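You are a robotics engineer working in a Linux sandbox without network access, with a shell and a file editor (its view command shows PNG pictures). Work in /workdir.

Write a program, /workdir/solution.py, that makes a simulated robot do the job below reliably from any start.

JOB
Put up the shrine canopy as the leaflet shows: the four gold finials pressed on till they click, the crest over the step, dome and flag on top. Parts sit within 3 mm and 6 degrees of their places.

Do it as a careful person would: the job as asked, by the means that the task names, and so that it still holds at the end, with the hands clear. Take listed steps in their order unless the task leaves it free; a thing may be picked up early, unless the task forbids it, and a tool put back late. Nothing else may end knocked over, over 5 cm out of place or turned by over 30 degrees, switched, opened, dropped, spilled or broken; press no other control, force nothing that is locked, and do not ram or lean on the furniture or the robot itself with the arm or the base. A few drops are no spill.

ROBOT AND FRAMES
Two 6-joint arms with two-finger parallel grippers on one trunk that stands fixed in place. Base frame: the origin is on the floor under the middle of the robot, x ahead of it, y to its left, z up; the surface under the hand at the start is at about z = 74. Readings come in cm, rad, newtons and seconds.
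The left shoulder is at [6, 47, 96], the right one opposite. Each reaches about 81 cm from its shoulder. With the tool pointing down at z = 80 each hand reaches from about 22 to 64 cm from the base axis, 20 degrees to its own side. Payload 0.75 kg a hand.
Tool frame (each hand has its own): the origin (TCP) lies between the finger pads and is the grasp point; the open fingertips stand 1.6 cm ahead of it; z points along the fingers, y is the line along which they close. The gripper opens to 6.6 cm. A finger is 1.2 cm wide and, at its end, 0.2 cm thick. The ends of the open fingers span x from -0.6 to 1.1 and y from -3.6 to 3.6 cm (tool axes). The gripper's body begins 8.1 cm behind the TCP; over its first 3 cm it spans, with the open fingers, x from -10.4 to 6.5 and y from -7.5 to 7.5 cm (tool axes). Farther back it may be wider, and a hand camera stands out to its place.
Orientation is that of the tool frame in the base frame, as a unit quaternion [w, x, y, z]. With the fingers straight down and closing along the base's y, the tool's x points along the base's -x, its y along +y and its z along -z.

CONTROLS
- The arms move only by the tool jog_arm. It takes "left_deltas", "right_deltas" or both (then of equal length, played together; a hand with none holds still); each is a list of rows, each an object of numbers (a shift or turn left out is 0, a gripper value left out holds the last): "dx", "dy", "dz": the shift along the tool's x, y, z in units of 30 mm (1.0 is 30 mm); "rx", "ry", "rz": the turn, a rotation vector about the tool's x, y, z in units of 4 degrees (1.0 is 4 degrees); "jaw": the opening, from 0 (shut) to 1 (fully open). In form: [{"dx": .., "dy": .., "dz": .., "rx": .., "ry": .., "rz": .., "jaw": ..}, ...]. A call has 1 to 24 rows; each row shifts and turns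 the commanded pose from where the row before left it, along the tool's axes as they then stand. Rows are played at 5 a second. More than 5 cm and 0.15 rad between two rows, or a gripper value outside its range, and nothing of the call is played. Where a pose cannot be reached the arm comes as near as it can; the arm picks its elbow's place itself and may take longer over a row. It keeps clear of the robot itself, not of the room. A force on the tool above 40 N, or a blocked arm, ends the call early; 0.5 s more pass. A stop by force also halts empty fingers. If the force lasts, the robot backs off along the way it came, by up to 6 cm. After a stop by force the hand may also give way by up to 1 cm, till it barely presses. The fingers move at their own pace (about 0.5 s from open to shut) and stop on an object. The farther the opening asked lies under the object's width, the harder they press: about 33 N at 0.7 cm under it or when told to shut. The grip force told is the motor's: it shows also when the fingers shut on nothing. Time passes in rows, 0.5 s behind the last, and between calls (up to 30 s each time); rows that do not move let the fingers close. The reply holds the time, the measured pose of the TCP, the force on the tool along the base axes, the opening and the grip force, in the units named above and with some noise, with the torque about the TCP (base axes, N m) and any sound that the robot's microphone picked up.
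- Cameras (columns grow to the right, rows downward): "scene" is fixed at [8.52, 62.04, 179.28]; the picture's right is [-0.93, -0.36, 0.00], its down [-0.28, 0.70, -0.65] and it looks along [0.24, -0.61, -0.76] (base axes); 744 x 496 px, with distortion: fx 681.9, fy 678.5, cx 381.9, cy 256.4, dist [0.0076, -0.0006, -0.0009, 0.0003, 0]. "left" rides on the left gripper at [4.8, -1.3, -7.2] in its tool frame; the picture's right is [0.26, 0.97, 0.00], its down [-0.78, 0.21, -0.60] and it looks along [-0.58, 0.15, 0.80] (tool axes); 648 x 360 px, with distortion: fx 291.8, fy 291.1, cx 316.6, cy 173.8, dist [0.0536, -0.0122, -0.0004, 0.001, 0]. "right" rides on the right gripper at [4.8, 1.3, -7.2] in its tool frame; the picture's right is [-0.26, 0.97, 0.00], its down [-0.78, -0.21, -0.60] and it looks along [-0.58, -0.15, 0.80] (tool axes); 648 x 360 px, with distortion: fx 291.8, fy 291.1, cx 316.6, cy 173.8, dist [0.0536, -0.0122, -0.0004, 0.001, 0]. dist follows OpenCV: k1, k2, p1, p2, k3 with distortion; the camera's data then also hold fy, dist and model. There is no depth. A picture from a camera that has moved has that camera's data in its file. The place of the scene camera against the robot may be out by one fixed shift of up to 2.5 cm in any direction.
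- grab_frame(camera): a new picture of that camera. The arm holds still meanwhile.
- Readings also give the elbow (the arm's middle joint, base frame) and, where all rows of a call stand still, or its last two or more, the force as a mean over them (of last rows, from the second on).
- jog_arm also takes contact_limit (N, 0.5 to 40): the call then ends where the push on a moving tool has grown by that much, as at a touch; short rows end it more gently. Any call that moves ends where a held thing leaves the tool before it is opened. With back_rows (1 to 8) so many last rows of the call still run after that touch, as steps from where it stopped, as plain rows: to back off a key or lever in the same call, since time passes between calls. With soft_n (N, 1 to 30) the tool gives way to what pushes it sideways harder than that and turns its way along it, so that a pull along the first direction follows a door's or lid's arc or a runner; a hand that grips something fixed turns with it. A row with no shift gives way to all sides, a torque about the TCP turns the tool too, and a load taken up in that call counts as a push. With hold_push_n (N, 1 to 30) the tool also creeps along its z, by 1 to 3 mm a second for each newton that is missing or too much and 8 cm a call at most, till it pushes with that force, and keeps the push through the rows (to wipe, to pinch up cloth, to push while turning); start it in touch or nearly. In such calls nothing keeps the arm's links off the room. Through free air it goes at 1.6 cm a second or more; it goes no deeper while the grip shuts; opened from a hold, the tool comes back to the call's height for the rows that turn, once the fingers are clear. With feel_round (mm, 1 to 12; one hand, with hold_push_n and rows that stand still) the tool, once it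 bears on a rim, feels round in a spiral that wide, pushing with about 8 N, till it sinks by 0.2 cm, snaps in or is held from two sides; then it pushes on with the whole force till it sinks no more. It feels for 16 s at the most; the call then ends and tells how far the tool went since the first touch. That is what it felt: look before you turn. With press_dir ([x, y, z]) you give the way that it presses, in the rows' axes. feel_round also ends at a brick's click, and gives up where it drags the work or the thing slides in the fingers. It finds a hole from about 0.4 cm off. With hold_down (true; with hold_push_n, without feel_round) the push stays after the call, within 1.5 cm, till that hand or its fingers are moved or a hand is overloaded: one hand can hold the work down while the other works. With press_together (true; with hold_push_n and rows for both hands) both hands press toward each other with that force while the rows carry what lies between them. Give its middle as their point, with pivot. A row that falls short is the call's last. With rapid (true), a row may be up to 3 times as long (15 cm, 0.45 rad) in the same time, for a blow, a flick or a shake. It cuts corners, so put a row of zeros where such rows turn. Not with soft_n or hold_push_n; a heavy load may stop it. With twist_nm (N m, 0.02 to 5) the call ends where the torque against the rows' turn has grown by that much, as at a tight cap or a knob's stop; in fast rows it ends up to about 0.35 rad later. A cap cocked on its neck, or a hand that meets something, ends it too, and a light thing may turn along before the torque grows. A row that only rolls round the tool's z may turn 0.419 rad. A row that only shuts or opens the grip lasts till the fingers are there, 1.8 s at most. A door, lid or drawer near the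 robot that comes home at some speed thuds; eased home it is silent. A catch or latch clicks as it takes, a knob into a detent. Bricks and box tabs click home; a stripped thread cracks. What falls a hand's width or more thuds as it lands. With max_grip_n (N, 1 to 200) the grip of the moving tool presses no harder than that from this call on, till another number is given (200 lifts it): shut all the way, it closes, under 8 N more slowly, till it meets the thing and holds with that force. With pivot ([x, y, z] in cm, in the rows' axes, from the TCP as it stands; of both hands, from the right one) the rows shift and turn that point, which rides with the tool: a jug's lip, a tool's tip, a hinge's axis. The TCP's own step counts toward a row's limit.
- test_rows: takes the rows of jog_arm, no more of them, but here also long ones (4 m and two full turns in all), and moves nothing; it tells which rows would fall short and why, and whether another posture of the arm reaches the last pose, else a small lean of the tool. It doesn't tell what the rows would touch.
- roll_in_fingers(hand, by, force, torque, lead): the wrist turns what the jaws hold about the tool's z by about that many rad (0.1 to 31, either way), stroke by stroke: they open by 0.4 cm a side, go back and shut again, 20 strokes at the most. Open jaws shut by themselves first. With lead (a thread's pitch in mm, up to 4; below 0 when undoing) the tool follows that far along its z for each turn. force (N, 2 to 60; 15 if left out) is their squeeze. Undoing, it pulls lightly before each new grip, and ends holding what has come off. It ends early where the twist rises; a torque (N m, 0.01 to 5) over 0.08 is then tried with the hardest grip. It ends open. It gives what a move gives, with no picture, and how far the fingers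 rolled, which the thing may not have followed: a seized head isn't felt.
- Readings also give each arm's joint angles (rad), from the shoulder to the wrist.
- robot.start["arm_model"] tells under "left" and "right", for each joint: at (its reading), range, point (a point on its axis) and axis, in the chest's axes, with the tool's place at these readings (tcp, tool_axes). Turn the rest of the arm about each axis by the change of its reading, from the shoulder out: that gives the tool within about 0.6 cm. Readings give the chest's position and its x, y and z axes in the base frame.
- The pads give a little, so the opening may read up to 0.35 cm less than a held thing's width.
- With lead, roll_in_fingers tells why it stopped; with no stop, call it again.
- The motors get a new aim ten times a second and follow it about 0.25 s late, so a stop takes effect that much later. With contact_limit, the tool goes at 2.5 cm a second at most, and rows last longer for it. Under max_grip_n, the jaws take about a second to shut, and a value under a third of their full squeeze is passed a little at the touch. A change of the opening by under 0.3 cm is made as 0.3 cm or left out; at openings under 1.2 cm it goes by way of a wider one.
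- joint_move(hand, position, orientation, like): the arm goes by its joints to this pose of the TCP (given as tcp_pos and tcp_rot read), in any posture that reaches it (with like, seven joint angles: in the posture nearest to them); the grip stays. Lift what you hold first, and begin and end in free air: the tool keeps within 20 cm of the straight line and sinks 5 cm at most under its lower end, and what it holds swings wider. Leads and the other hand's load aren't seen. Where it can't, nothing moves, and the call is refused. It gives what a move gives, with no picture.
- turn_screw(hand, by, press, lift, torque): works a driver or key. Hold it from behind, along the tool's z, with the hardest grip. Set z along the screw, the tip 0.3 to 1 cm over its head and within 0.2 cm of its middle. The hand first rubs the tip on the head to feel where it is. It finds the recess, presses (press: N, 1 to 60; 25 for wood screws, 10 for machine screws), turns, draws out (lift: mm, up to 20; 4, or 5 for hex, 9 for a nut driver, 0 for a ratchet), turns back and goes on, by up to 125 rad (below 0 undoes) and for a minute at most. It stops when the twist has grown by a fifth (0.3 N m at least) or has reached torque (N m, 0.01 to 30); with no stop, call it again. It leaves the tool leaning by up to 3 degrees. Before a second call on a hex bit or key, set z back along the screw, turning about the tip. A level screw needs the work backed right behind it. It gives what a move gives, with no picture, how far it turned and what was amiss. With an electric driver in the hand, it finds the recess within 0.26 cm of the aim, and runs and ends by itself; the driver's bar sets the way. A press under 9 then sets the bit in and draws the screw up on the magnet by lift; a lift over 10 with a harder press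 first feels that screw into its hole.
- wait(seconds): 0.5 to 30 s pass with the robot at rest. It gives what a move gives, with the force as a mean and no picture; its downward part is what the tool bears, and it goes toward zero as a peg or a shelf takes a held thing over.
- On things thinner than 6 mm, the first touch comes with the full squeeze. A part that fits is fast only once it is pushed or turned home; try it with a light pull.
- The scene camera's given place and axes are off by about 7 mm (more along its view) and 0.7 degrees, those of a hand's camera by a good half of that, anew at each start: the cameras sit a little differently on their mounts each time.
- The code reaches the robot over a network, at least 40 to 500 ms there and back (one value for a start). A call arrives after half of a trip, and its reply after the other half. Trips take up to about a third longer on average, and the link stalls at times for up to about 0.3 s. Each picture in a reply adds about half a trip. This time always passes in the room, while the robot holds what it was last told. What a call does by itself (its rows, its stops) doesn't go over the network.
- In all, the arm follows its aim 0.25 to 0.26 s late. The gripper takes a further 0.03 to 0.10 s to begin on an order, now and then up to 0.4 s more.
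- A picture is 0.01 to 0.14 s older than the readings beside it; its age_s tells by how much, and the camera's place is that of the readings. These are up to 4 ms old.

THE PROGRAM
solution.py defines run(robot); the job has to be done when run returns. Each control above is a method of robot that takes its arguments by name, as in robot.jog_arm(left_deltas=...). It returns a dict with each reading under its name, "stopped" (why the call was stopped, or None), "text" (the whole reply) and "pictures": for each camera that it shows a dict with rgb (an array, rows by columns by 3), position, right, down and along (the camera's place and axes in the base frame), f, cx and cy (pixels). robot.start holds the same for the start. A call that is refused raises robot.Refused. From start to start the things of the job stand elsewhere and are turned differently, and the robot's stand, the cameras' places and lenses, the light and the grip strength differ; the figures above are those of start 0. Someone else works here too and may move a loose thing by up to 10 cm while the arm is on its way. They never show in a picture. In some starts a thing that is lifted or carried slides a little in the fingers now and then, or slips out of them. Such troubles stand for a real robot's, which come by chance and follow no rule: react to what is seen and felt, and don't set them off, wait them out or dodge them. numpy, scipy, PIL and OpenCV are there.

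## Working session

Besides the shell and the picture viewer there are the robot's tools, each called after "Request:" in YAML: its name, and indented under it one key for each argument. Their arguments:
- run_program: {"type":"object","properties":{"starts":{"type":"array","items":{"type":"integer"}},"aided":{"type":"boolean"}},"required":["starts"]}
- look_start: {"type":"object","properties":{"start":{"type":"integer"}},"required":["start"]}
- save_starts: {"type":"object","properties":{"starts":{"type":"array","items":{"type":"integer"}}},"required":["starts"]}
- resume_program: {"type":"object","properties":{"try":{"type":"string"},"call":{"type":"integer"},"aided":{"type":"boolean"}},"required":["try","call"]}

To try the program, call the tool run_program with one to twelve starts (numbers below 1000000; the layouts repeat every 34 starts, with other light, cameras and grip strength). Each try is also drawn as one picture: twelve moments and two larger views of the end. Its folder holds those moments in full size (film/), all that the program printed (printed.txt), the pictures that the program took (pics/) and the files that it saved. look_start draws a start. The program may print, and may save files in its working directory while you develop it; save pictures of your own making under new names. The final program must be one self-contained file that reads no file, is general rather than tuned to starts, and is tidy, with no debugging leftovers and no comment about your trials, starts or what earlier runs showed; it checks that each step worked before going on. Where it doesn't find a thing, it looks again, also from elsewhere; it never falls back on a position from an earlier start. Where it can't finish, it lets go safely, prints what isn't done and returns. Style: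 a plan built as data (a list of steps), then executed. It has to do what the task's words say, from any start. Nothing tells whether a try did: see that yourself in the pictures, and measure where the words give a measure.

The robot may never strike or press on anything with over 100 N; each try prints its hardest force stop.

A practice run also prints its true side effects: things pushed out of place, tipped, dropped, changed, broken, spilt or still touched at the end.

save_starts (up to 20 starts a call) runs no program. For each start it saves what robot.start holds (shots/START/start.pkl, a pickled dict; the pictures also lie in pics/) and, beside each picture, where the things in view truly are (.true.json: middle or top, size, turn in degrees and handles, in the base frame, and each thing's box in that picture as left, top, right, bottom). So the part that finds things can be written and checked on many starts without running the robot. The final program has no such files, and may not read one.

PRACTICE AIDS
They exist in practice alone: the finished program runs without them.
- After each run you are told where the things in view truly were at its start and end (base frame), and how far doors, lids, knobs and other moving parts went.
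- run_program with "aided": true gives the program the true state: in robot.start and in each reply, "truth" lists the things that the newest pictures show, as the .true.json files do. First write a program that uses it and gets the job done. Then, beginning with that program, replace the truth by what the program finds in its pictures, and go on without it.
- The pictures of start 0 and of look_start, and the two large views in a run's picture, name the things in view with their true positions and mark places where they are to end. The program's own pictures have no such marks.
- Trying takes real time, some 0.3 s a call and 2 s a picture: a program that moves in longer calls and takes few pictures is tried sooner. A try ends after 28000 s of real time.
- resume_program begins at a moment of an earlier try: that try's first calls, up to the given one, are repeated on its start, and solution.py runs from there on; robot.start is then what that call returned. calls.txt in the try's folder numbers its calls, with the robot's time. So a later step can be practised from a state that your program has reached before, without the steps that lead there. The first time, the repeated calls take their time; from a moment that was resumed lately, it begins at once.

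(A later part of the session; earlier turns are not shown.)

```bash
cd /workdir && wc -l src/*.py && cat dev/build.sh dev/ed.py && cat src/00_head.py src/10_maths.py src/20_shapes.py
```

```text
    43 src/00_head.py
   119 src/10_maths.py
   185 src/20_shapes.py
   238 src/30_vision.py
   317 src/40_world.py
    80 src/45_finding.py
   107 src/50_room.py
   167 src/60_rig.py
   115 src/65_scout.py
   127 src/70_grasps.py
   230 src/80_handling.py
   139 src/85_seating.py
   185 src/90_job.py
    54 src/95_plan.py
  2106 total
#!/bin/bash
# build.sh [extra files]: src + harness -> dev/lib.py and (with extras) solution.py
cd /workdir; cat src/*.py dev/spy.py > dev/lib.py
cat src/*.py dev/spy.py "$@" > solution.py
def sub(path,a,b):
    path='/workdir/src/'+[f for f in __import__('os').listdir('/workdir/src') if f.startswith(path)][0]
    s=open(path).read(); assert s.count(a)==1,(path,a,s.count(a)); open(path,'w').write(s.replace(a,b))
def between(path,a,z,b):
    """replace from the start of text a up to (not including) text z"""
    path='/workdir/src/'+[f for f in __import__('os').listdir('/workdir/src') if f.startswith(path)][0]
    s=open(path).read(); assert s.count(a)==1,(path,a,s.count(a)); i=s.index(a); j=s.index(z,i+1) if z else len(s); open(path,'w').write(s[:i]+b+s[j:])
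"""Put up the shrine canopy with two arms and their hand cameras.

The program keeps a model of the table: every part as a few convex pieces, and a
Kalman filter over their poses and the errors of both arms, fed by the edges in each
picture. Grasps, hand-overs and paths are planned in that model. The job itself is the
list PLAN at the end of the file. Lengths are in cm, angles in rad unless noted.
"""
from collections import Counter
from contextlib import suppress
from dataclasses import dataclass
from functools import cache
from itertools import product

import cv2
import numpy as np
from numpy.linalg import inv, norm
from scipy.sparse.csgraph import dijkstra
from scipy.spatial.transform import Rotation

cv2.setNumThreads(1)
RNG = np.random.default_rng(0)
DEG = np.pi / 180
TABLE = 74.0
HANDS = ("left", "right")
OTHER = {"left": "right", "right": "left"}


class Trouble(Exception):
    """A step did not go as planned; it may be tried again."""


class NoWay(Trouble):
    """No grasp or path was found."""


class Astray(Trouble):
    """A thing is not where the model has it."""

    def __init__(self, thing):
        super().__init__(f"the {thing.name} is not where it was")
        self.thing = thing


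# ---------------------------------------------------------------- poses and kinematics

def turn(axis, angle):
    """Pose(s) turned about a coordinate axis (0, 1, 2 for x, y, z)."""
    angle = np.asarray(angle, float)
    i, j = (axis + 1) % 3, (axis + 2) % 3
    pose = np.tile(np.eye(4), angle.shape + (1, 1))
    pose[..., i, i] = pose[..., j, j] = np.cos(angle)
    pose[..., j, i] = np.sin(angle)
    pose[..., i, j] = -np.sin(angle)
    return pose


def shift(x, y=None, z=None):
    """Pose(s) shifted by a vector, or by three coordinates."""
    vector = np.asarray(x, float) if y is None else np.stack(np.broadcast_arrays(x, y, z), -1)
    pose = np.tile(np.eye(4), vector.shape[:-1] + (1, 1))
    pose[..., :3, 3] = vector
    return pose


def from_twist(twist):
    pose = shift(twist[:3])
    pose[:3, :3] = Rotation.from_rotvec(twist[3:]).as_matrix()
    return pose


def to_twist(pose):
    return np.r_[pose[:3, 3], Rotation.from_matrix(pose[:3, :3]).as_rotvec()]


def apply(pose, points):
    """Points (n, 3) moved by a pose, or by each of a stack of poses."""
    return np.asarray(points) @ pose[..., :3, :3].swapaxes(-1, -2) + pose[..., None, :3, 3]


def adjoint(pose):
    """Maps a twist in the pose's own frame to the same twist in the outer frame."""
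    rot, out = pose[:3, :3], np.zeros((6, 6))
    out[:3, :3] = out[3:, 3:] = rot
    out[:3, 3:] = np.cross(pose[:3, 3], rot.T).T
    return out


def unit(vector):
    return vector / (norm(vector, axis=-1, keepdims=True) + 1e-12)


def wrap(angle):
    return (angle + np.pi) % (2 * np.pi) - np.pi


def heading(vector):
    return np.arctan2(vector[..., 1], vector[..., 0])


def lean_of(pose):
    return np.arccos(np.clip(pose[..., 2, 2], -1, 1))


def between(start, goal, share):
    """The pose a share of the way from one to another."""
    return start @ from_twist(share * to_twist(inv(start) @ goal))


def apart_by(start, goal):
    """How far the rim of a board moves between two poses."""
    twist = to_twist(inv(start) @ goal)
    return norm(twist[:2]) + 10 * abs(twist[5])


SHOULDER = {"left": np.array([6.0, 47.0, 96.0]), "right": np.array([6.0, -47.0, 96.0])}
MIRROR = {"left": np.array([-1, 1, 1, -1, 1, -1]), "right": np.ones(6)}
JOINT_AXES = (2, 1, 1, 2, 1, 2)
UPPER_ARM, FOREARM, HAND_LENGTH = np.array([5.955, 0.0, 30.0]), 30.0, 19.974
JOINT_LOW = np.array([-3.05, -1.81, 0.2, -3.05, -1.83, -3.05])
JOINT_HIGH = np.array([3.05, 1.22, 3.1, 3.05, 2.19, 3.05])


def links(hand, joints):
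    """Frames of the six joints, and last that of the tool, for joint angles (..., 6)."""
    joints = np.asarray(joints) * MIRROR[hand]
    steps = (SHOULDER[hand], (0, 0, 0), UPPER_ARM, (0, 0, FOREARM), (0, 0, 0), (0, 0, 0))
    frames, frame = [], np.eye(4)
    for k, (step, axis) in enumerate(zip(steps, JOINT_AXES)):
        frame = frame @ shift(step) @ turn(axis, joints[..., k])
        frames.append(frame)
    return frames + [frame @ shift(0, 0, HAND_LENGTH)]


def forward(hand, joints):
    return links(hand, joints)[-1]


def jacobian(hand, joints):
    """Twist of the tool, in its own frame, for each joint's turn."""
    frames = links(hand, joints)
    back = inv(frames[-1])
    columns = [adjoint(back @ frame)[:, 3 + axis] for frame, axis in zip(frames, JOINT_AXES)]
    return np.array(columns).T * MIRROR[hand]


def inverse(hand, tool, flip=False):
    """Joint angles (elbow up) for tool poses, and the reach that is left to the wrist."""
    wrist = tool[..., :3, 3] - HAND_LENGTH * tool[..., :3, 2] - SHOULDER[hand]
    upper, crook = norm(UPPER_ARM), np.arctan2(UPPER_ARM[0], UPPER_ARM[2])
    span = norm(wrist, axis=-1)
    bend = np.arccos(np.clip((span ** 2 - upper ** 2 - FOREARM ** 2) / (2 * upper * FOREARM), -1, 1))
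    waist = heading(wrist)
    pitch = (np.arctan2(norm(wrist[..., :2], axis=-1), wrist[..., 2]) - crook
             - np.arctan2(FOREARM * np.sin(bend), upper + FOREARM * np.cos(bend)))
    rest = turn(1, -pitch - bend - crook) @ turn(2, -waist) @ tool
    roll, nod = heading(rest[..., :3, 2]), lean_of(rest)
    spin = np.arctan2(rest[..., 2, 1], -rest[..., 2, 0])
    half = np.where(flip, np.pi, 0.0)
    joints = [waist, pitch, bend + crook, wrap(roll + half), np.where(flip, -nod, nod), wrap(spin + half)]
    return np.stack(joints, -1) * MIRROR[hand], upper + FOREARM - span


# ---------------------------------------------------------------- shapes of the things

ANY, RED, ORANGE, YELLOW, GREEN, BLUE, WOOD, WHITE, DARK, ROBOT, GLARE = range(11)
SIDES = 20


@dataclass
class Piece:
    """A convex piece between two polygons.

    Its kind tells which edges show: all ("flat"), rims and outline ("round"), only the
    upper polygon ("print", which has no bulk) or none ("blank").
    """
    lower: np.ndarray
    upper: np.ndarray
    colour: int
    kind: str = "flat"

    def hull(self):
        """The two polygons, with a cone widened to a cylinder."""
        if self.kind != "round":
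            return self.lower, self.upper
        radius = max(self.lower[0, 0], self.upper[0, 0])
        return ring(radius, self.lower[0, 2]), ring(radius, self.upper[0, 2])


def ring(radius, z, x=0.0, y=0.0):
    angle = np.arange(SIDES) * 2 * np.pi / SIDES
    return np.c_[x + 1.005 * radius * np.cos(angle), y + 1.005 * radius * np.sin(angle), np.full(SIDES, z)]


def square(x0, x1, y0, y1, z):
    return np.array([(x0, y0, z), (x1, y0, z), (x1, y1, z), (x0, y1, z)], float)


def box(x0, x1, y0, y1, z0, z1, colour, kind="flat"):
    return [Piece(square(x0, x1, y0, y1, z0), square(x0, x1, y0, y1, z1), colour, kind)]


def lathe(start, *steps):
    """Turned body from a start (radius, z) and steps (radius, z, colour)."""
    points = [start] + [step[:2] for step in steps]
    return [Piece(ring(*a), ring(*b), step[2], "round")
            for a, b, step in zip(points, points[1:], steps) if b[1] > a[1]]


def plate(outline, colour, half=0.3, kind="flat"):
    """Upright plate with a convex outline of (x, z) points."""
    faces = [np.array([(x, y, z) for x, z in outline], float) for y in (half, -half)]
    return [Piece(*faces, colour, kind)]


def mirrored(half):
    return list(half) + [(-x, z) for x, z in reversed(half) if x]


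def spot(x, y, z, radius, colour=DARK):
    return [Piece(ring(radius, z, x, y), ring(radius, z + 0.004, x, y), colour, "print")]


def slot(x, y, z, length, width):
    return box(x - length / 2, x + length / 2, y - width / 2, y + width / 2, z, z + 0.004, DARK, "print")


def moved(pieces, pose):
    return [Piece(apply(pose, p.lower), apply(pose, p.upper), p.colour, p.kind) for p in pieces]


def planes_of(a, b):
    """Outward normals and offsets of the sides, then of the two ends, padded to one length."""
    caps = [np.cross(c, np.roll(c, -1, 0)).sum(0) for c in (a, b)]
    normals = unit(np.vstack([np.cross(np.roll(a + b, -1, 0) - a - b, b - a), caps]))
    anchors = np.vstack([a, a[0], b[0]])
    normals *= np.sign(((anchors - (a + b).mean(0) / 2) * normals).sum(1))[:, None]
    return np.c_[normals, (normals * anchors).sum(1)][np.minimum(np.arange(SIDES + 2), len(a) + 1)]


def ball_round(points):
    middle = (points.min(0) + points.max(0)) / 2
    return np.r_[middle, norm(points - middle, axis=1).max()]


class Shape:
    """Pieces made ready for ray casts, distance tests and edge tracking."""

    def __init__(self, pieces):
        self.pieces = pieces
        self.corners = np.vstack([np.vstack([p.lower, p.upper]) for p in pieces])
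        self.colours = np.array([p.colour for p in pieces])
        self.solid = np.array([p.kind != "print" for p in pieces])
        self.planes = np.array([planes_of(p.lower, p.upper) for p in pieces])
        self.hulls = np.array([planes_of(*p.hull()) for p in pieces])
        self.balls = np.array([ball_round(np.vstack(p.hull())) for p in pieces])
        self.middle, self.radius = ball_round(self.corners)[:3], ball_round(self.corners)[3]
        marks, spacing = [np.zeros((0, 9))], min(0.4, self.radius / 14)
        for k, piece in enumerate(pieces):
            a, b, n = piece.lower, piece.upper, len(piece.lower)
            along_a, along_b = np.roll(a, -1, 0) - a, np.roll(b, -1, 0) - b
            edges = [(b[i], along_b[i], i, n + 1, 0) for i in range(n) if piece.kind != "blank"]
            if piece.kind in ("flat", "round"):
                edges += [(a[i], along_a[i], i, n, 0) for i in range(n)]
                edges += [(a[i], b[i] - a[i], i, (i - 1) % n, piece.kind == "round") for i in range(n)]
            for start, along, one, two, smooth in edges:
                count = int(np.clip(norm(along) / spacing, 1, 30))
                points = start + np.outer((np.arange(count) + 0.5) / count, along)
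                rest = [*unit(along), k * (SIDES + 2) + one, k * (SIDES + 2) + two, smooth]
                marks.append(np.c_[points, np.tile(rest, (count, 1))])
        marks = np.vstack(marks)
        self.points, self.tangents = marks[:, :3], marks[:, 3:6]
        self.faces, self.smooth = marks[:, 6:8].astype(int), marks[:, 8] > 0


# Parts have their origin where they seat, x to the right, y to the back and z up.
CORNERS = [(-7.4, 5.9), (7.4, 5.9), (-7.4, -5.9), (7.4, -5.9)]
TRAY_TOP, PLINTH_TOP, PILLAR_TOP, ROOF_TOP, HUB_TOP, DOME_TOP = 2.0, 2.8, 12.2, 1.0, 3.4, 5.0
UPRIGHT = turn(0, 90 * DEG)
DOME_HOLE = (-8, -9.5)

SHAPES = {name: Shape(pieces) for name, pieces in {
    "plinth": box(-9.5, 9.5, -8, 8, 0, PLINTH_TOP - 0.01, ANY)
    + box(-9.5, 9.5, -8, 8, PLINTH_TOP - 0.01, PLINTH_TOP, RED)
    + box(-3.5, 3.5, -9.8, -8, 0, 1.4, YELLOW)
    + [p for x, y in CORNERS for p in spot(x, y, PLINTH_TOP, 0.64)]
    + slot(0, 5.9, PLINTH_TOP, 10.08, 0.68)
    + slot(-7.4, 0, PLINTH_TOP, 0.68, 6.48) + slot(7.4, 0, PLINTH_TOP, 0.68, 6.48)
    + [Piece(ring(3.2, PLINTH_TOP), ring(3.2, PLINTH_TOP + 0.004), ANY, "blank")],
    "roof": box(-9.5, 9.5, -8, 8, 0, ROOF_TOP - 0.01, ANY)
    + box(-9.5, 9.5, -8, 8, ROOF_TOP - 0.01, ROOF_TOP, RED)
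    + lathe((3.4, ROOF_TOP), (3.4, 1.13, GREEN), (2.6, 1.52, GREEN), (2.6, HUB_TOP, YELLOW))
    + [p for x, y in CORNERS for p in spot(x, y, ROOF_TOP, 0.44)]
    + slot(0, -6.8, ROOF_TOP, 4.08, 0.68) + spot(0, 0, HUB_TOP, 0.84),
    "screen": plate(mirrored([(6, 0)] + [(6 * np.cos(a), 8.2 + 2.6 * np.sin(a))
                                         for a in np.arange(5) * 18 * DEG] + [(0, 10.8)]), BLUE)
    + plate(mirrored([(5, -1.4), (5, 0)]), BLUE)
    + [Piece(*(apply(shift(0, y, 5.4) @ UPRIGHT, ring(3.9, 0)) for y in (-0.3, -0.304)), ANY, "blank")]
    + moved(spot(0, 0, 0.305, 0.48, RED), shift(0, 0, 5.4) @ UPRIGHT),
    "railing": plate(mirrored([(4.4, 2.66), (4.4, 3.8)]), WHITE) + plate(mirrored([(4.4, 0), (4.4, 0.74)]), WHITE)
    + plate(mirrored([(3.2, -1.4), (3.2, 0)]), WHITE) + plate(mirrored([(4.15, 0.74), (4.15, 2.66)]), ANY, 0.25, "blank"),
    "crest": plate(mirrored([(4.2, 0), (4.2, 1.0), (3.2, 2.0), (2.2, 2.1)]), YELLOW)
    + plate(mirrored([(2.2, 2.1), (1.3, 3.3), (0, 4.2)]), YELLOW) + plate(mirrored([(2, -1), (2, 0)]), YELLOW),
    "pillar": lathe((0.45, -1.4), (0.6, -1.25, GREEN), (0.6, 0, GREEN), (1.1, 0, GREEN), (1.1, 1.15, GREEN),
                    (0.8, 1.5, YELLOW), (1.04, 1.8, YELLOW), (1.08, 2.25, RED), (0.78, 3.45, RED),
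                    (0.97, 3.68, YELLOW), (0.83, 3.98, YELLOW), (0.83, 9.78, GREEN), (0.99, 10.05, YELLOW),
                    (0.76, 10.4, YELLOW), (0.95, 11.0, RED), (1.1, 11.4, GREEN), (1.1, PILLAR_TOP, GREEN),
                    (0.4, PILLAR_TOP, YELLOW), (0.4, 14.0, YELLOW), (0.2, 14.2, YELLOW)),
    "finial": lathe((0.97, 0), *[(r, z, YELLOW) for r, z in (
        (0.97, 0.2), (0.8, 0.42), (1.05, 1.0), (1.05, 1.72), (0.47, 2.3), (0.66, 2.5), (0.03, 3.42))]),
    "dome": lathe((0.65, -1.2), (0.8, -1.05, YELLOW), (0.8, 0, YELLOW), (2.25, 0, YELLOW), (2.25, 0.28, YELLOW),
                  (2.64, 0.9, WHITE), (2.78, 1.7, WHITE), (2.57, 2.6, WHITE), (1.99, 3.4, WHITE), (1.19, 4.0, WHITE),
                  (0.75, 4.4, YELLOW), (0.9, 4.75, YELLOW), (0.8, DOME_TOP, YELLOW)) + spot(0, 0, DOME_TOP, 0.29),
    "flag": lathe((0.15, -1.4), (0.25, -1.3, YELLOW), (0.25, 0, YELLOW), (0.64, 0, ORANGE), (0.64, 1.3, ORANGE),
                  (0.25, 1.6, ORANGE), (0.25, 5.5, YELLOW))
    + plate([(0.2, 2.7), (3.35, 2.45), (1.85, 3.65), (0.2, 3.9)], ORANGE, 0.06)
    + plate([(0.2, 3.9), (1.85, 3.65), (2.85, 3.95), (0.2, 5.45)], ORANGE, 0.06),
    "parts tray": box(-12, 12, -14, 14, 0, TRAY_TOP, WOOD),
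    "roof tray": box(-12, 12, -14, 14, 0, TRAY_TOP, WOOD)
    + spot(*DOME_HOLE, TRAY_TOP, 0.84) + spot(-2, -9.5, TRAY_TOP, 0.29),
}.items()}

TURNED = ("pillar", "finial", "dome")

# The things that stand loose on the table, and where the other parts come in the two trays.
KIT = {
    "parts tray": [("screen", 0, 11)] + [("railing", x, -3.5) for x in (-6, 6)]
    + [(name, x, y) for name, y in (("pillar", 4), ("finial", -10.5)) for x in (-8.4, -2.8, 2.8, 8.4)],
    "roof tray": [("roof", 0, 5), ("crest", 6.6, -9.5)],
    "plinth": [], "dome": [], "flag": [],
}
BOARDS = ("parts tray", "roof tray", "plinth")

# Room to keep clear of: the leaning leaflet, the finished shrine, and the table before it is known.
BACKDROP = Shape(moved(box(0, 10, -90, 90, 0, 34, ANY, "blank"), turn(1, 28 * DEG)))
SHRINE = Shape(box(-9.5, 9.5, -9.8, 8, 0, 20, ANY, "blank"))
UNKNOWN = Shape(box(20, 80, -80, 60, TABLE, TABLE + 17, ANY, "blank"))

# The gripper in the tool frame; the finger is the one at +y, with the jaws shut.
FINGER = ([Piece(square(-0.6, 0.65, 0, 0.25, 1.6), square(-3.1, 2.3, 0.1, 2.65, -4.5), ROBOT, "blank")]
          + box(-3.1, 2.5, 0.1, 2.65, -7.5, -4.5, ROBOT, "blank"))
FINGERS = [Shape(FINGER), Shape(moved(FINGER, np.diag([1.0, -1.0, 1.0, 1.0])))]
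PALM = Shape([p for sides in ((-3.3, 1.8, -7.5, 7.5, -10, -7.5), (-10.4, -3.3, -2.3, 2.3, -14, -9.3),
                              (-3.8, 3.4, -3.2, 3.2, -23, -10), (1.8, 6.5, -2.6, 2.6, -9.3, -6.8))
              for p in box(*sides, ROBOT, "blank")])
ARM = Shape(box(-2.6, 2.6, -2.6, 2.6, -FOREARM, 0, ROBOT, "blank"))
```

```bash
cd /workdir && cat src/30_vision.py src/40_world.py
```

```text
# ---------------------------------------------------------------- pictures

def colour_table():
    """For each RGB value (32 levels a channel), how well it fits each colour class."""
    levels = (np.indices((32, 32, 32)).reshape(3, -1).T * 8 + 4).astype(np.float32) / 255
    hue, sat, val = cv2.cvtColor(levels[None], cv2.COLOR_RGB2HSV)[0].T

    def above(value, edge, soft):
        return np.clip((value - edge) / soft + 0.5, 0, 1)

    def hues(low, high, soft=6):
        off = np.abs((hue - (low + high) / 2 + 180) % 360 - 180)
        return above(-off, (low - high) / 2, soft)

    table = np.ones((11, len(hue)), np.float32)
    table[RED] = hues(-22, 13) * above(sat, 0.16, 0.1) * above(val, 0.33, 0.15)
    table[ORANGE] = hues(12, 41) * (0.55 * above(sat, 0.24, 0.1) + 0.45 * above(sat, 0.62, 0.12)) * above(val, 0.4, 0.15)
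    table[YELLOW] = hues(33, 68) * above(sat, 0.3, 0.15) * above(val, 0.25, 0.1)
    table[GREEN] = hues(80, 170, 15) * above(sat, 0.14, 0.1) * above(val, 0.1, 0.06)
    table[BLUE] = hues(200, 255, 15) * above(sat, 0.25, 0.15) * above(val, 0.14, 0.08)
    table[WOOD] = hues(13, 38) * above(sat, 0.2, 0.1) * above(-sat, -0.66, 0.1) * above(val, 0.2, 0.1)
    table[WHITE] = above(-sat, -0.24, 0.12) * above(val, 0.36, 0.1)
    table[DARK] = above(-val, -0.62, 0.2)
    table[ROBOT] = above(-val, -0.33, 0.1) * above(-sat * val, -0.09, 0.05)
    table[GLARE] = above(val, 0.86, 0.1) * above(-sat, -0.45, 0.2)
    return table


COLOUR_TABLE = colour_table()


def colour_code(rgb):
    level = np.minimum(rgb, 255).astype(np.int32) >> 3
    return level[..., 0] << 10 | level[..., 1] << 5 | level[..., 2]


class Lens:
    """Projection of a hand camera, and its given place in the tool frame."""

    def __init__(self, picture, tool):
        self.focal = np.array([picture["f"], picture.get("fy", picture["f"])])
        self.centre = np.array([picture["cx"], picture["cy"]])
        self.dist = np.array(picture.get("dist", np.zeros(5)), float)
        self.size = np.array(picture["rgb"].shape[1::-1])
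        self.mount = inv(tool) @ camera_pose(picture)

    def project(self, points):
        flat = np.clip(points[..., :2] / np.maximum(points[..., 2:], 1e-3), -1.6, 1.6)
        x, y = flat[..., 0], flat[..., 1]
        r2, (k1, k2, p1, p2) = x * x + y * y, self.dist[:4]
        gain = 1 + k1 * r2 + k2 * r2 * r2 + 2 * p1 * y + 2 * p2 * x
        return np.stack([x * gain + p2 * r2, y * gain + p1 * r2], -1) * self.focal + self.centre

    def rays(self, pixels):
        """Directions, scaled to a depth of 1."""
        rays = np.c_[(pixels - self.centre) / self.focal, np.ones(len(pixels))]
        for _ in range(4):
            rays[:, :2] += (pixels - self.project(rays)) / self.focal
        return rays

    def inside(self, pixels, border=4):
        return ((pixels > border) & (pixels < self.size - 1 - border)).all(-1)


def camera_pose(picture):
    left, _, right = np.linalg.svd(np.array([picture["right"], picture["down"], picture["along"]], float).T)
    pose = shift(picture["position"])
    pose[:3, :3] = left @ right
    return pose


class View:
    """A picture, with its colour cast taken out by the grey that it shows."""

    def __init__(self, hand, lens, rgb):
        self.hand, self.lens = hand, lens
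        some = rgb[::4, ::4].reshape(-1, 3).astype(np.float32)
        top, low = some.max(1), some.min(1)
        grey = some[(top - low < 0.24 * top) & (low > 80) & (top < 235)]
        gain = np.ones(3, np.float32)
        if len(grey) > 300:
            gain = np.median(grey.mean(1, keepdims=True) / grey, axis=0)
        self.image = rgb.astype(np.float32) * gain
        half = cv2.resize(self.image, None, fx=0.5, fy=0.5, interpolation=cv2.INTER_AREA)
        self.colours = COLOUR_TABLE.T[colour_code(half)]
        self.colours[..., WHITE] *= half.max(2) / 255
        self.colours[..., DARK] = 1 - half.max(2) / 255
        self.colours[..., ROBOT] = 0
        self.blurred = cache(lambda blur: cv2.GaussianBlur(self.colours, (0, 0), blur / 2))

    def sample(self, pixels):
        return cv2.remap(self.image, pixels.astype(np.float32), None, cv2.INTER_LINEAR,
                         borderMode=cv2.BORDER_REPLICATE)

    def search(self, pixels, normals, sides, moves, count):
        """Seek the draw of unit normals, each moving the edge points, that suits their colours best."""
        _, sizes, ways = np.linalg.svd(moves.reshape(2 * len(moves), -1), full_matrices=False)
        sizes, ways = sizes[:8] / np.sqrt(len(moves)) + 1e-6, ways[:8]
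        moves, best, reach = moves @ ways.T, np.zeros(len(ways)), sizes[0]
        while True:
            blur = 7.0 if reach > 16 else 3.5 if reach > 5 else 1.8
            draws = best + np.vstack([0 * best, RNG.normal(size=(count, len(best))) * np.minimum(1, reach / sizes)])
            places, score = pixels + np.tensordot(draws, moves, (1, 2)), 0
            for sign in (-1, 1):
                cells = np.clip(places + sign * blur * normals, 0, self.lens.size - 1).astype(np.int32) // 2
                at = (cells[..., 1] * self.colours.shape[1] + cells[..., 0]) * len(COLOUR_TABLE)
                score += sign * (self.blurred(blur).take(at + sides[:, 1]) - self.blurred(blur).take(at + sides[:, 0])).mean(1)
            pick = (score - 0.003 * (draws ** 2).sum(1)).argmax()
            best, reach = draws[pick], reach / 2
            if reach < 1.5:
                return best @ ways, score[pick]

    def find_edges(self, pixels, normals, sides, reach):
        """Offsets along the normals to edges between the expected colours; NaN if none."""
        steps = np.arange(-2 * int(reach.max() + 4), 2 * int(reach.max() + 4) + 1) / 2
        line = pixels[:, None] + steps[:, None] * normals[:, None]
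        along = normals[:, None, ::-1] * (0.8, -0.8)
        profile = (self.sample(line - along) + self.sample(line) + self.sample(line + along)) / 3
        codes, offsets = colour_code(profile), steps[4:-4]
        contrast = norm(profile[:, 6:-2] - profile[:, 2:-6], axis=2)
        fit = np.ones(contrast.shape, np.float32)
        for colour, here, there in ((sides[:, :1], codes[:, :-8], codes[:, 8:]),
                                    (sides[:, 1:], codes[:, 8:], codes[:, :-8])):
            fit *= np.maximum(COLOUR_TABLE[np.where(colour == ROBOT, ANY, colour), here],
                              0.35 * COLOUR_TABLE[GLARE, here] * (colour != DARK))
            fit *= 1 - np.isin(colour, (RED, YELLOW, GREEN, BLUE)) * 0.8 * COLOUR_TABLE[colour, there]
            fit *= 1 - np.isin(colour, (ANY, WHITE)) * COLOUR_TABLE[ROBOT, here]
        nearness = np.exp(-0.5 * (offsets / reach[:, None]) ** 2) * (np.abs(offsets) <= reach[:, None])
        best, rows = (contrast * fit * nearness).argmax(1), np.arange(len(pixels))
        window = profile[rows[:, None], best[:, None] + np.arange(9)]
        step = window[:, -1] - window[:, 0]
        share = ((window - window[:, :1]) * step[:, None]).sum(2) / ((step * step).sum(1, keepdims=True) + 1e-6)
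        fine = 1.75 - 0.5 * share[:, 1:-1].sum(1)
        good = (contrast[rows, best] > 10) & (fit[rows, best] > 0.15) & (np.abs(fine) < 1.0)
        return np.where(good, offsets[best] + fine, np.nan)


class Scene:
    """Placed shapes, pooled for ray casts from the origin or, as hulls, for distance tests."""

    def __init__(self, placed, hulls=False):
        planes, balls = [], []
        for shape, pose in placed:
            own = shape.hulls if hulls else shape.planes
            normals = own[..., :3] @ pose[:3, :3].T
            planes.append(np.dstack([normals, own[..., 3] + normals @ pose[:3, 3]]))
            balls.append(np.c_[apply(pose, shape.balls[:, :3]), shape.balls[:, 3]])
        self.planes, self.balls = np.vstack(planes).astype(np.float32), np.vstack(balls).astype(np.float32)
        self.colours = np.concatenate([shape.colours for shape, _ in placed])
        self.solid = np.concatenate([shape.solid for shape, _ in placed])
        self.owners = np.concatenate([np.full(len(shape.colours), k) for k, (shape, _) in enumerate(placed)])

    def cast(self, rays):
        """For each ray: its multiple at the first hit, the colour there and whose it is."""
        rays = rays.astype(np.float32)
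        gap = (self.balls[:, :3] ** 2).sum(1) - self.balls[:, 3] ** 2
        ray, piece = np.nonzero(unit(rays) @ self.balls[:, :3].T >= np.where(gap > 0, np.sqrt(np.abs(gap)), -1e3))
        planes = self.planes[piece]
        slope = np.einsum("pfk,pk->pf", planes[..., :3], rays[ray]) + 1e-12
        cross = planes[..., 3] / slope
        enter, leave = np.where(slope < 0, cross, -np.inf).max(1), np.where(slope > 0, cross, np.inf).min(1)
        hits = np.nonzero((enter < leave) & (enter > 0))[0]
        hits = hits[np.argsort(-enter[hits])]
        depth, colour, owner = np.full(len(rays), np.inf), np.zeros(len(rays), int), np.full(len(rays), -1)
        depth[ray[hits]], colour[ray[hits]] = enter[hits], self.colours[piece[hits]]
        owner[ray[hits]] = self.owners[piece[hits]]
        return depth, colour, owner

    def room(self, balls, limit=3.0):
        """Least distance from each set of balls (..., n, 4) to the shapes, up to a limit."""
        flat = balls.reshape(-1, 4).astype(np.float32)
        out = np.full(len(flat), limit, np.float32)
        low, high = flat[:, :3].min(0), flat[:, :3].max(0)
        apart = norm(self.balls[:, :3] - np.clip(self.balls[:, :3], low, high), axis=1)
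        for owner in np.unique(self.owners[self.solid & (apart < self.balls[:, 3] + flat[:, 3].max() + limit)]):
            mine = np.nonzero(self.solid & (self.owners == owner))[0]
            middle = self.balls[mine, :3].mean(0)
            extent = (norm(self.balls[mine, :3] - middle, axis=1) + self.balls[mine, 3]).max()
            near = np.nonzero(norm(flat[:, :3] - middle, axis=1) < extent + flat[:, 3] + limit)[0]
            some = flat[near]
            for k in mine:
                close = np.nonzero(((some[:, :3] - self.balls[k, :3]) ** 2).sum(1)
                                   < (some[:, 3] + self.balls[k, 3] + limit) ** 2)[0]
                beyond = self.planes[k, :, :3] @ some[close, :3].T - self.planes[k, :, 3:]
                out[near[close]] = np.minimum(out[near[close]], beyond.max(0, initial=-np.inf) - some[close, 3])
        return out.reshape(balls.shape[:-1]).min(-1)


@dataclass
class Edges:
    """Edge points that a picture should show, in the frames of their things."""
    owners: np.ndarray
    points: np.ndarray
    tangents: np.ndarray
    sides: np.ndarray

    def drawn(self, lens, placed):
        """Their pixels, their normals there, and how a twist of its thing moves each."""
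        poses = np.array([pose for _, pose in placed])[self.owners]
        rot = poses[:, :3, :3]
        points = np.einsum("nij,nj->ni", rot, self.points) + poses[:, :3, 3]
        normals = edge_normals(lens, points, np.einsum("nij,nj->ni", rot, self.tangents))
        pixels = lens.project(points)
        slope = np.stack([lens.project(points + 0.01 * rot[:, :, k]) - pixels for k in range(3)], 2) / 0.01
        return pixels, normals, np.dstack([slope, np.cross(self.points[:, None], slope)])


def edge_normals(lens, points, tangents):
    along = unit(lens.project(points + 0.01 * tangents) - lens.project(points))
    return along[:, ::-1] * (1, -1)


def visible_edges(lens, placed, tracked):
    """Edges of the first `tracked` shapes, which are placed in the camera's frame."""
    found = []
    for k, (shape, pose) in enumerate(placed[:tracked]):
        planes = shape.planes.reshape(-1, 4)
        front = (planes[:, :3] @ inv(pose)[:3, 3] > planes[:, 3])[shape.faces]
        keep = np.where(shape.smooth, front[:, 0] != front[:, 1], front.any(1))
        points, tangents = shape.points[keep], shape.tangents[keep]
        found.append(np.c_[np.full(len(points), k), points, tangents, apply(pose, points), tangents @ pose[:3, :3].T])
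    found = np.vstack(found)
    found = found[(found[:, 9] > 2) & lens.inside(lens.project(found[:, 7:10]))]
    scene = Scene(placed)
    found = found[(1 - scene.cast(found[:, 7:10])[0]) * found[:, 9] < 0.06]
    cells = (lens.project(found[:, 7:10]) // 3).astype(int) @ (1, 1000)
    found = found[np.unique(cells, return_index=True)[1]]
    normals = edge_normals(lens, found[:, 7:10], found[:, 10:13]) / lens.focal
    rays = (found[:, 7:10] / found[:, 9:10])[:, None] + np.c_[normals, np.zeros(len(found))][:, None] * np.array(
        [-2.4, -0.6, 0.6, 2.4])[:, None]
    depth, colour, owner = (a.reshape(-1, 4) for a in scene.cast(rays.reshape(-1, 3)))
    own = owner == found[:, :1]
    keep = (colour[:, 0] == colour[:, 1]) & (colour[:, 2] == colour[:, 3]) & (own[:, 0] == own[:, 1]) & (own[:, 2] == own[:, 3])
    keep &= (colour[:, 1] != colour[:, 2]) & (own & (colour != ANY)).any(1)
    keep &= ~(~own & (depth < found[:, 9:10] - 1.0)).any(1)
    return Edges(found[keep, 0].astype(int), found[keep, 1:4], found[keep, 4:7], colour[keep, 1:3])


# ---------------------------------------------------------------- the model of the table

def spread(xy, z, lean, yaw):
    """Standard deviations of a pose; the two angles are in degrees."""
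    return np.array([xy, xy, z, lean * DEG, lean * DEG, yaw * DEG])


JOINT_SPREAD = np.array([1.0, 1.0, 1.2, 2.0, 2.5, 2.5]) * DEG
MOUNT_SPREAD = spread(0.35, 0.35, 0.35, 0.35)
WOBBLE_SPREAD = spread(0.07, 0.07, 0.12, 0.12)
MODEL_SPREAD = spread(0.012, 0.015, 0.1, 0.1)
SEATED = spread(0.04, 0.03, 0.5, 0.6)
PUSHED = spread(1.5, 0.01, 0.01, 6)
SLID = np.array([0.5, 0.05, 0.6, 2 * DEG, 9 * DEG, 2 * DEG])
NOWHERE = shift(0, 0, -1000)


@dataclass(eq=False)
class Thing:
    """A body in the model. Its pose is relative to its parent: a thing, a hand or None.

    A part that is known to sit in its place in the shrine has that place as its seat.
    """
    name: str
    pose: np.ndarray
    parent: object
    index: int
    seat: np.ndarray = None
    last_seen: np.ndarray = None

    @property
    def shape(self):
        return SHAPES[self.name]

    @property
    def state(self):
        return slice(self.index, self.index + 6)

    @property
    def root(self):
        return self.parent.root if isinstance(self.parent, Thing) else self

    @property
    def lost(self):
        return self.root.pose[2, 3] < -500


class World:
    """Kalman filter over the arms' errors and the poses of all things.

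    An arm's errors are its joint offsets, its camera's mount, and a small wobble of the
    tool that holds only near the posture in which it was measured.
    """

    def __init__(self, start):
        self.joints, self.gap = {}, {}
        self.read(start)
        self.lens = {h: Lens(start["pictures"][h], forward(h, self.joints[h])) for h in HANDS}
        self.errors = {h: np.zeros((3, 6)) for h in HANDS}
        self.measured_at = dict(self.joints)
        self.cov = np.diag(np.tile(np.r_[JOINT_SPREAD, MOUNT_SPREAD, WOBBLE_SPREAD], 2) ** 2)
        self.things = []
        for name, parts in KIT.items():
            holder = self.add(name, NOWHERE, None)
            for part, x, y in parts:
                self.add(part, shift(x, y, TRAY_TOP), holder)

    def read(self, reply):
        """Take over a reply's readings; the tool's pose is read finer than the joints."""
        for hand in HANDS:
            joints = np.delete(reply[f"{hand}_joint angles"], 2)
            tool = shift(reply[f"{hand}_tcp_pos"])
            tool[:3, :3] = Rotation.from_quat(np.roll(reply[f"{hand}_tcp_rot"], -1)).as_matrix()
            self.joints[hand] = self.refine(hand, joints, tool)
            self.gap[hand] = reply[f"{hand}_finger_gap"]

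    @staticmethod
    def refine(hand, joints, tool):
        weight = 1 / spread(0.012, 0.012, 0.04, 0.04)
        matrix = np.vstack([jacobian(hand, joints) * weight[:, None], np.eye(6) / 0.0006])
        miss = to_twist(inv(forward(hand, joints)) @ tool) * weight
        return joints + np.linalg.lstsq(matrix, np.r_[miss, np.zeros(6)], rcond=None)[0]

    # -- poses

    def wobble_kept(self, hand):
        return np.exp(-norm(self.joints[hand] - self.measured_at[hand]) / 0.5)

    def tool(self, hand):
        offsets, _, wobble = self.errors[hand]
        return forward(hand, self.joints[hand] + offsets) @ from_twist(wobble * self.wobble_kept(hand))

    def mount(self, hand):
        return self.lens[hand].mount @ from_twist(self.errors[hand][1])

    def camera(self, hand):
        return self.tool(hand) @ self.mount(hand)

    def pose(self, frame):
        if isinstance(frame, Thing):
            return self.pose(frame.parent) @ frame.pose
        return np.eye(4) if frame is None else self.tool(frame)

    def motion(self, frame):
        """Twist of a thing or tool, in the base frame, for each number of the state."""
        if isinstance(frame, Thing):
            matrix = self.motion(frame.parent)
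            matrix[:, frame.state] = adjoint(self.pose(frame))
            return matrix
        matrix = np.zeros((6, len(self.cov)))
        if frame is not None:
            at, outer = 18 * HANDS.index(frame), adjoint(self.tool(frame))
            matrix[:, at:at + 6] = outer @ jacobian(frame, self.joints[frame] + self.errors[frame][0])
            matrix[:, at + 12:at + 18] = outer
        return matrix

    def doubt(self, thing, other, point=(0, 0, 0)):
        """Standard deviations, in the thing's axes, of one of its points against another frame."""
        matrix = adjoint(inv(self.pose(thing) @ shift(point))) @ (self.motion(thing) - self.motion(other))
        return np.sqrt(np.diag(matrix @ self.cov @ matrix.T))

    def named(self, name):
        return next(thing for thing in self.things if thing.name == name)

    def trays_x(self):
        return np.mean([self.named(name).pose[0, 3] for name in BOARDS[:2]])

    def blind(self):
        return any(self.named(name).lost for name in BOARDS)

    def family(self, frame):
        """A thing, or what a hand holds, with all that stands on it."""
        members = [frame] if isinstance(frame, Thing) else []
        return members + [m for thing in self.things if thing.parent == frame for m in self.family(thing)]

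    def robot_shapes(self, hand):
        tool, half = self.tool(hand), self.gap[hand] / 2
        return [(FINGERS[0], tool @ shift(0, half, 0)), (FINGERS[1], tool @ shift(0, -half, 0)), (PALM, tool),
                (ARM, links(hand, self.joints[hand] + self.errors[hand][0])[3])]

    def placed(self, things):
        return [(thing.shape, self.pose(thing)) for thing in things if not thing.lost]

    # -- changes

    def add(self, name, pose, parent):
        thing = Thing(name, pose, parent, len(self.cov))
        self.cov = np.pad(self.cov, (0, 6))
        self.things.append(thing)
        self.put(thing, pose, parent, SEATED)
        return thing

    def lose(self, thing):
        thing.last_seen = self.pose(thing)[:2, 3]
        self.put(thing, NOWHERE, None, SEATED)

    def put(self, thing, pose, parent, sigma):
        """Give the thing a new pose, and forget the old one."""
        thing.pose, thing.parent, thing.seat = pose, parent, None
        self.cov[thing.state] = self.cov[:, thing.state] = 0
        self.loosen(thing, sigma)

    def loosen(self, thing, sigma):
        """The thing may have moved by so much in its parent's axes; in a hand, about the TCP."""
        matrix = adjoint(inv(thing.pose) @ shift(thing.pose[:3, 3] * (thing.parent not in HANDS)))
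        self.cov[thing.state, thing.state] += matrix @ np.diag(sigma ** 2) @ matrix.T

    def settle_wobble(self):
        for k, hand in enumerate(HANDS):
            kept, part = self.wobble_kept(hand), slice(18 * k + 12, 18 * k + 18)
            self.errors[hand][2] *= kept
            self.cov[part] *= kept
            self.cov[:, part] *= kept
            self.cov[part, part] += np.diag((1.01 - kept ** 2) * WOBBLE_SPREAD ** 2)
            self.measured_at[hand] = self.joints[hand]

    def snapshot(self):
        return {h: e.copy() for h, e in self.errors.items()}, {t: t.pose for t in self.things}, self.cov.copy()

    def restore(self, snapshot, change=None):
        errors, poses, cov = snapshot
        self.cov = cov.copy()
        change = np.zeros(len(cov)) if change is None else change
        for k, hand in enumerate(HANDS):
            self.errors[hand] = errors[hand] + change[18 * k:18 * k + 18].reshape(3, 6)
        for thing, pose in poses.items():
            thing.pose = pose @ from_twist(change[thing.state])

    # -- measuring

    def in_camera(self, hand, things):
        """The things, and after them the robot, as shapes in the camera's frame."""
        back = inv(self.camera(hand))
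        placed = self.placed(things) + self.robot_shapes(hand)[:2] + self.robot_shapes(OTHER[hand])
        return [(shape, back @ pose) for shape, pose in placed]

    def in_sight(self, hand):
        """The things that a camera may see, and how each moves against it with the state."""
        camera, at = self.camera(hand), 18 * HANDS.index(hand)
        middles = [apply(inv(camera) @ self.pose(t), [t.shape.middle])[0] for t in self.things]
        things = [t for t, m in zip(self.things, middles)
                  if not t.lost and (m[2] * np.array([1.2, 0.7]) + 1.6 * t.shape.radius > np.abs(m[:2])).all()]
        eye = self.motion(hand)
        eye[:, at + 6:at + 12] = adjoint(camera)
        return things, [adjoint(inv(self.pose(t))) @ (self.motion(t) - eye) for t in things]

    def update(self, view):
        """Fit the model to a fresh picture. What has moved on the table or in a hand is sought nearby."""
        self.settle_wobble()
        prior = self.snapshot()
        seen = self.fit_most(view)
        for thing in self.things:
            matched, expected = self.tally(seen, thing)
            if not isinstance(thing.parent, Thing) and expected >= 12 and matched < 0.65 * expected:
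                fitted = self.snapshot()
                self.restore(prior)
                self.loosen(thing, SLID if thing.parent else PUSHED)
                loose, again = self.snapshot(), self.fit_most(view)
                better, of = self.tally(again, thing)
                if better > max(matched + 0.2 * expected, 0.6 * of, 14):
                    prior, seen = loose, again
                else:
                    self.restore(fitted)
        return seen

    def tally(self, seen, thing):
        return np.sum([seen.get(member, (0, 0)) for member in self.family(thing)], 0)

    def fit_most(self, view):
        """Fit, leaving out what doesn't match; returns (edge points matched, expected) for each thing."""
        prior, left_out = self.snapshot(), {}
        for _ in range(3):
            self.restore(prior)
            seen = self.fit(view, prior, left_out)
            wrong = {t: n for t, n in seen.items() if n[1] >= 8 and n[0] < 0.3 * n[1]}
            if not wrong:
                break
            left_out.update(wrong)
        return {**seen, **left_out}

    def align(self, view, things, maps, left_out):
        """A first change of the state, by colours alone, where edges may be far from their places."""
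        placed = self.in_camera(view.hand, things)
        edges = visible_edges(view.lens, placed, len(things))
        pixels, normals, moves = edges.drawn(view.lens, placed)
        values, vectors = np.linalg.eigh(self.cov)
        root = vectors * np.sqrt(np.abs(values))
        moves = moves @ (np.array(maps) @ root)[edges.owners]
        counted = np.array([thing not in left_out for thing in things])[edges.owners]
        unsure = np.nonzero(counted & (norm(moves, axis=(1, 2)) > 3))[0]
        if len(unsure) < 10:
            return np.zeros(len(root))
        some = unsure[::1 + len(unsure) // 250]
        return root @ view.search(pixels[some], normals[some], edges.sides[some], moves[some], 700)[0]

    def fit(self, view, prior, left_out):
        """Iterated Kalman update from the edges in a picture."""
        lens, cov = view.lens, prior[2]
        things, maps = self.in_sight(view.hand)
        if not things:
            return {}
        change, seen, drawn, limit = self.align(view, things, maps, left_out), {}, None, 9.0
        self.restore(prior, change)
        while True:
            placed = self.in_camera(view.hand, things)
            where = lens.project(apply(np.array([pose for _, pose in placed]), [(0, 0, 0), (0, 0, 5), (4, 0, 0)]))
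            if drawn is None or np.abs(where - drawn)[:len(things)].max() > 2.5:
                edges, drawn = visible_edges(lens, placed, len(things)), where
            if not len(edges.owners):
                return seen
            pixels, normals, moves = edges.drawn(lens, placed)
            rows = np.einsum("ni,nij->nj", normals, moves)
            doubts = np.array([m @ cov @ m.T for m in maps])[edges.owners]
            reach = np.minimum(2 + 2.5 * np.sqrt(np.abs(np.einsum("ni,nij,nj->n", rows, doubts, rows))), limit)
            offsets = view.find_edges(pixels, normals, edges.sides, reach)
            found, offsets = np.isfinite(offsets), np.nan_to_num(offsets)
            groups = [(k, np.nonzero(edges.owners == k)[0]) for k, t in enumerate(things) if t not in left_out]
            misses, before = offsets.copy(), change
            for scale in (2.0, 4.0, 5.0):
                weights = found / (np.maximum(0.5, reach / scale) ** 2 + misses ** 2)
                info, pull = np.zeros_like(cov), np.zeros(len(cov))
                for k, mine in groups:
                    own = rows[mine].T * weights[mine] @ rows[mine]
                    soften = maps[k].T @ inv(np.eye(6) + own * MODEL_SPREAD ** 2)
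                    info += soften @ own @ maps[k]
                    pull += soften @ (rows[mine].T @ (weights * offsets)[mine] + own @ maps[k] @ before)
                after = np.linalg.solve(np.eye(len(cov)) + cov @ info, cov)
                change = after @ pull
                steps = np.array([m @ (change - before) for m in maps])
                misses = offsets - (rows * steps[edges.owners]).sum(1)
            self.restore(prior, change)
            self.cov = (after + after.T) / 2
            seen = {things[k]: (int((found & (np.abs(misses) < 1.2))[mine].sum()), len(mine)) for k, mine in groups}
            if limit <= 2.5:
                return seen
            limit = max(2.5, 0.62 * reach.max())

    def foresee(self, hand, joints, thing, other, point):
        """The doubt that would be left after a picture from another posture."""
        kept, now, measured_at = self.snapshot(), self.joints[hand], dict(self.measured_at)
        self.joints[hand] = joints - self.errors[hand][0]
        self.settle_wobble()
        things, maps = self.in_sight(hand)
        if thing in things:
            placed, info = self.in_camera(hand, things), np.zeros_like(self.cov)
            edges = visible_edges(self.lens[hand], placed, len(things))
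            rows = np.einsum("ni,nij->nj", *edges.drawn(self.lens[hand], placed)[1:])
            for k, matrix in enumerate(maps):
                own = rows[edges.owners == k].T @ rows[edges.owners == k]
                info += matrix.T @ inv(np.eye(6) + own * MODEL_SPREAD ** 2) @ own @ matrix
            self.cov = np.linalg.solve(np.eye(len(info)) + self.cov @ info, self.cov)
        doubt = self.doubt(thing, other, point)
        self.joints[hand], self.measured_at = now, measured_at
        self.restore(kept)
        return doubt
```

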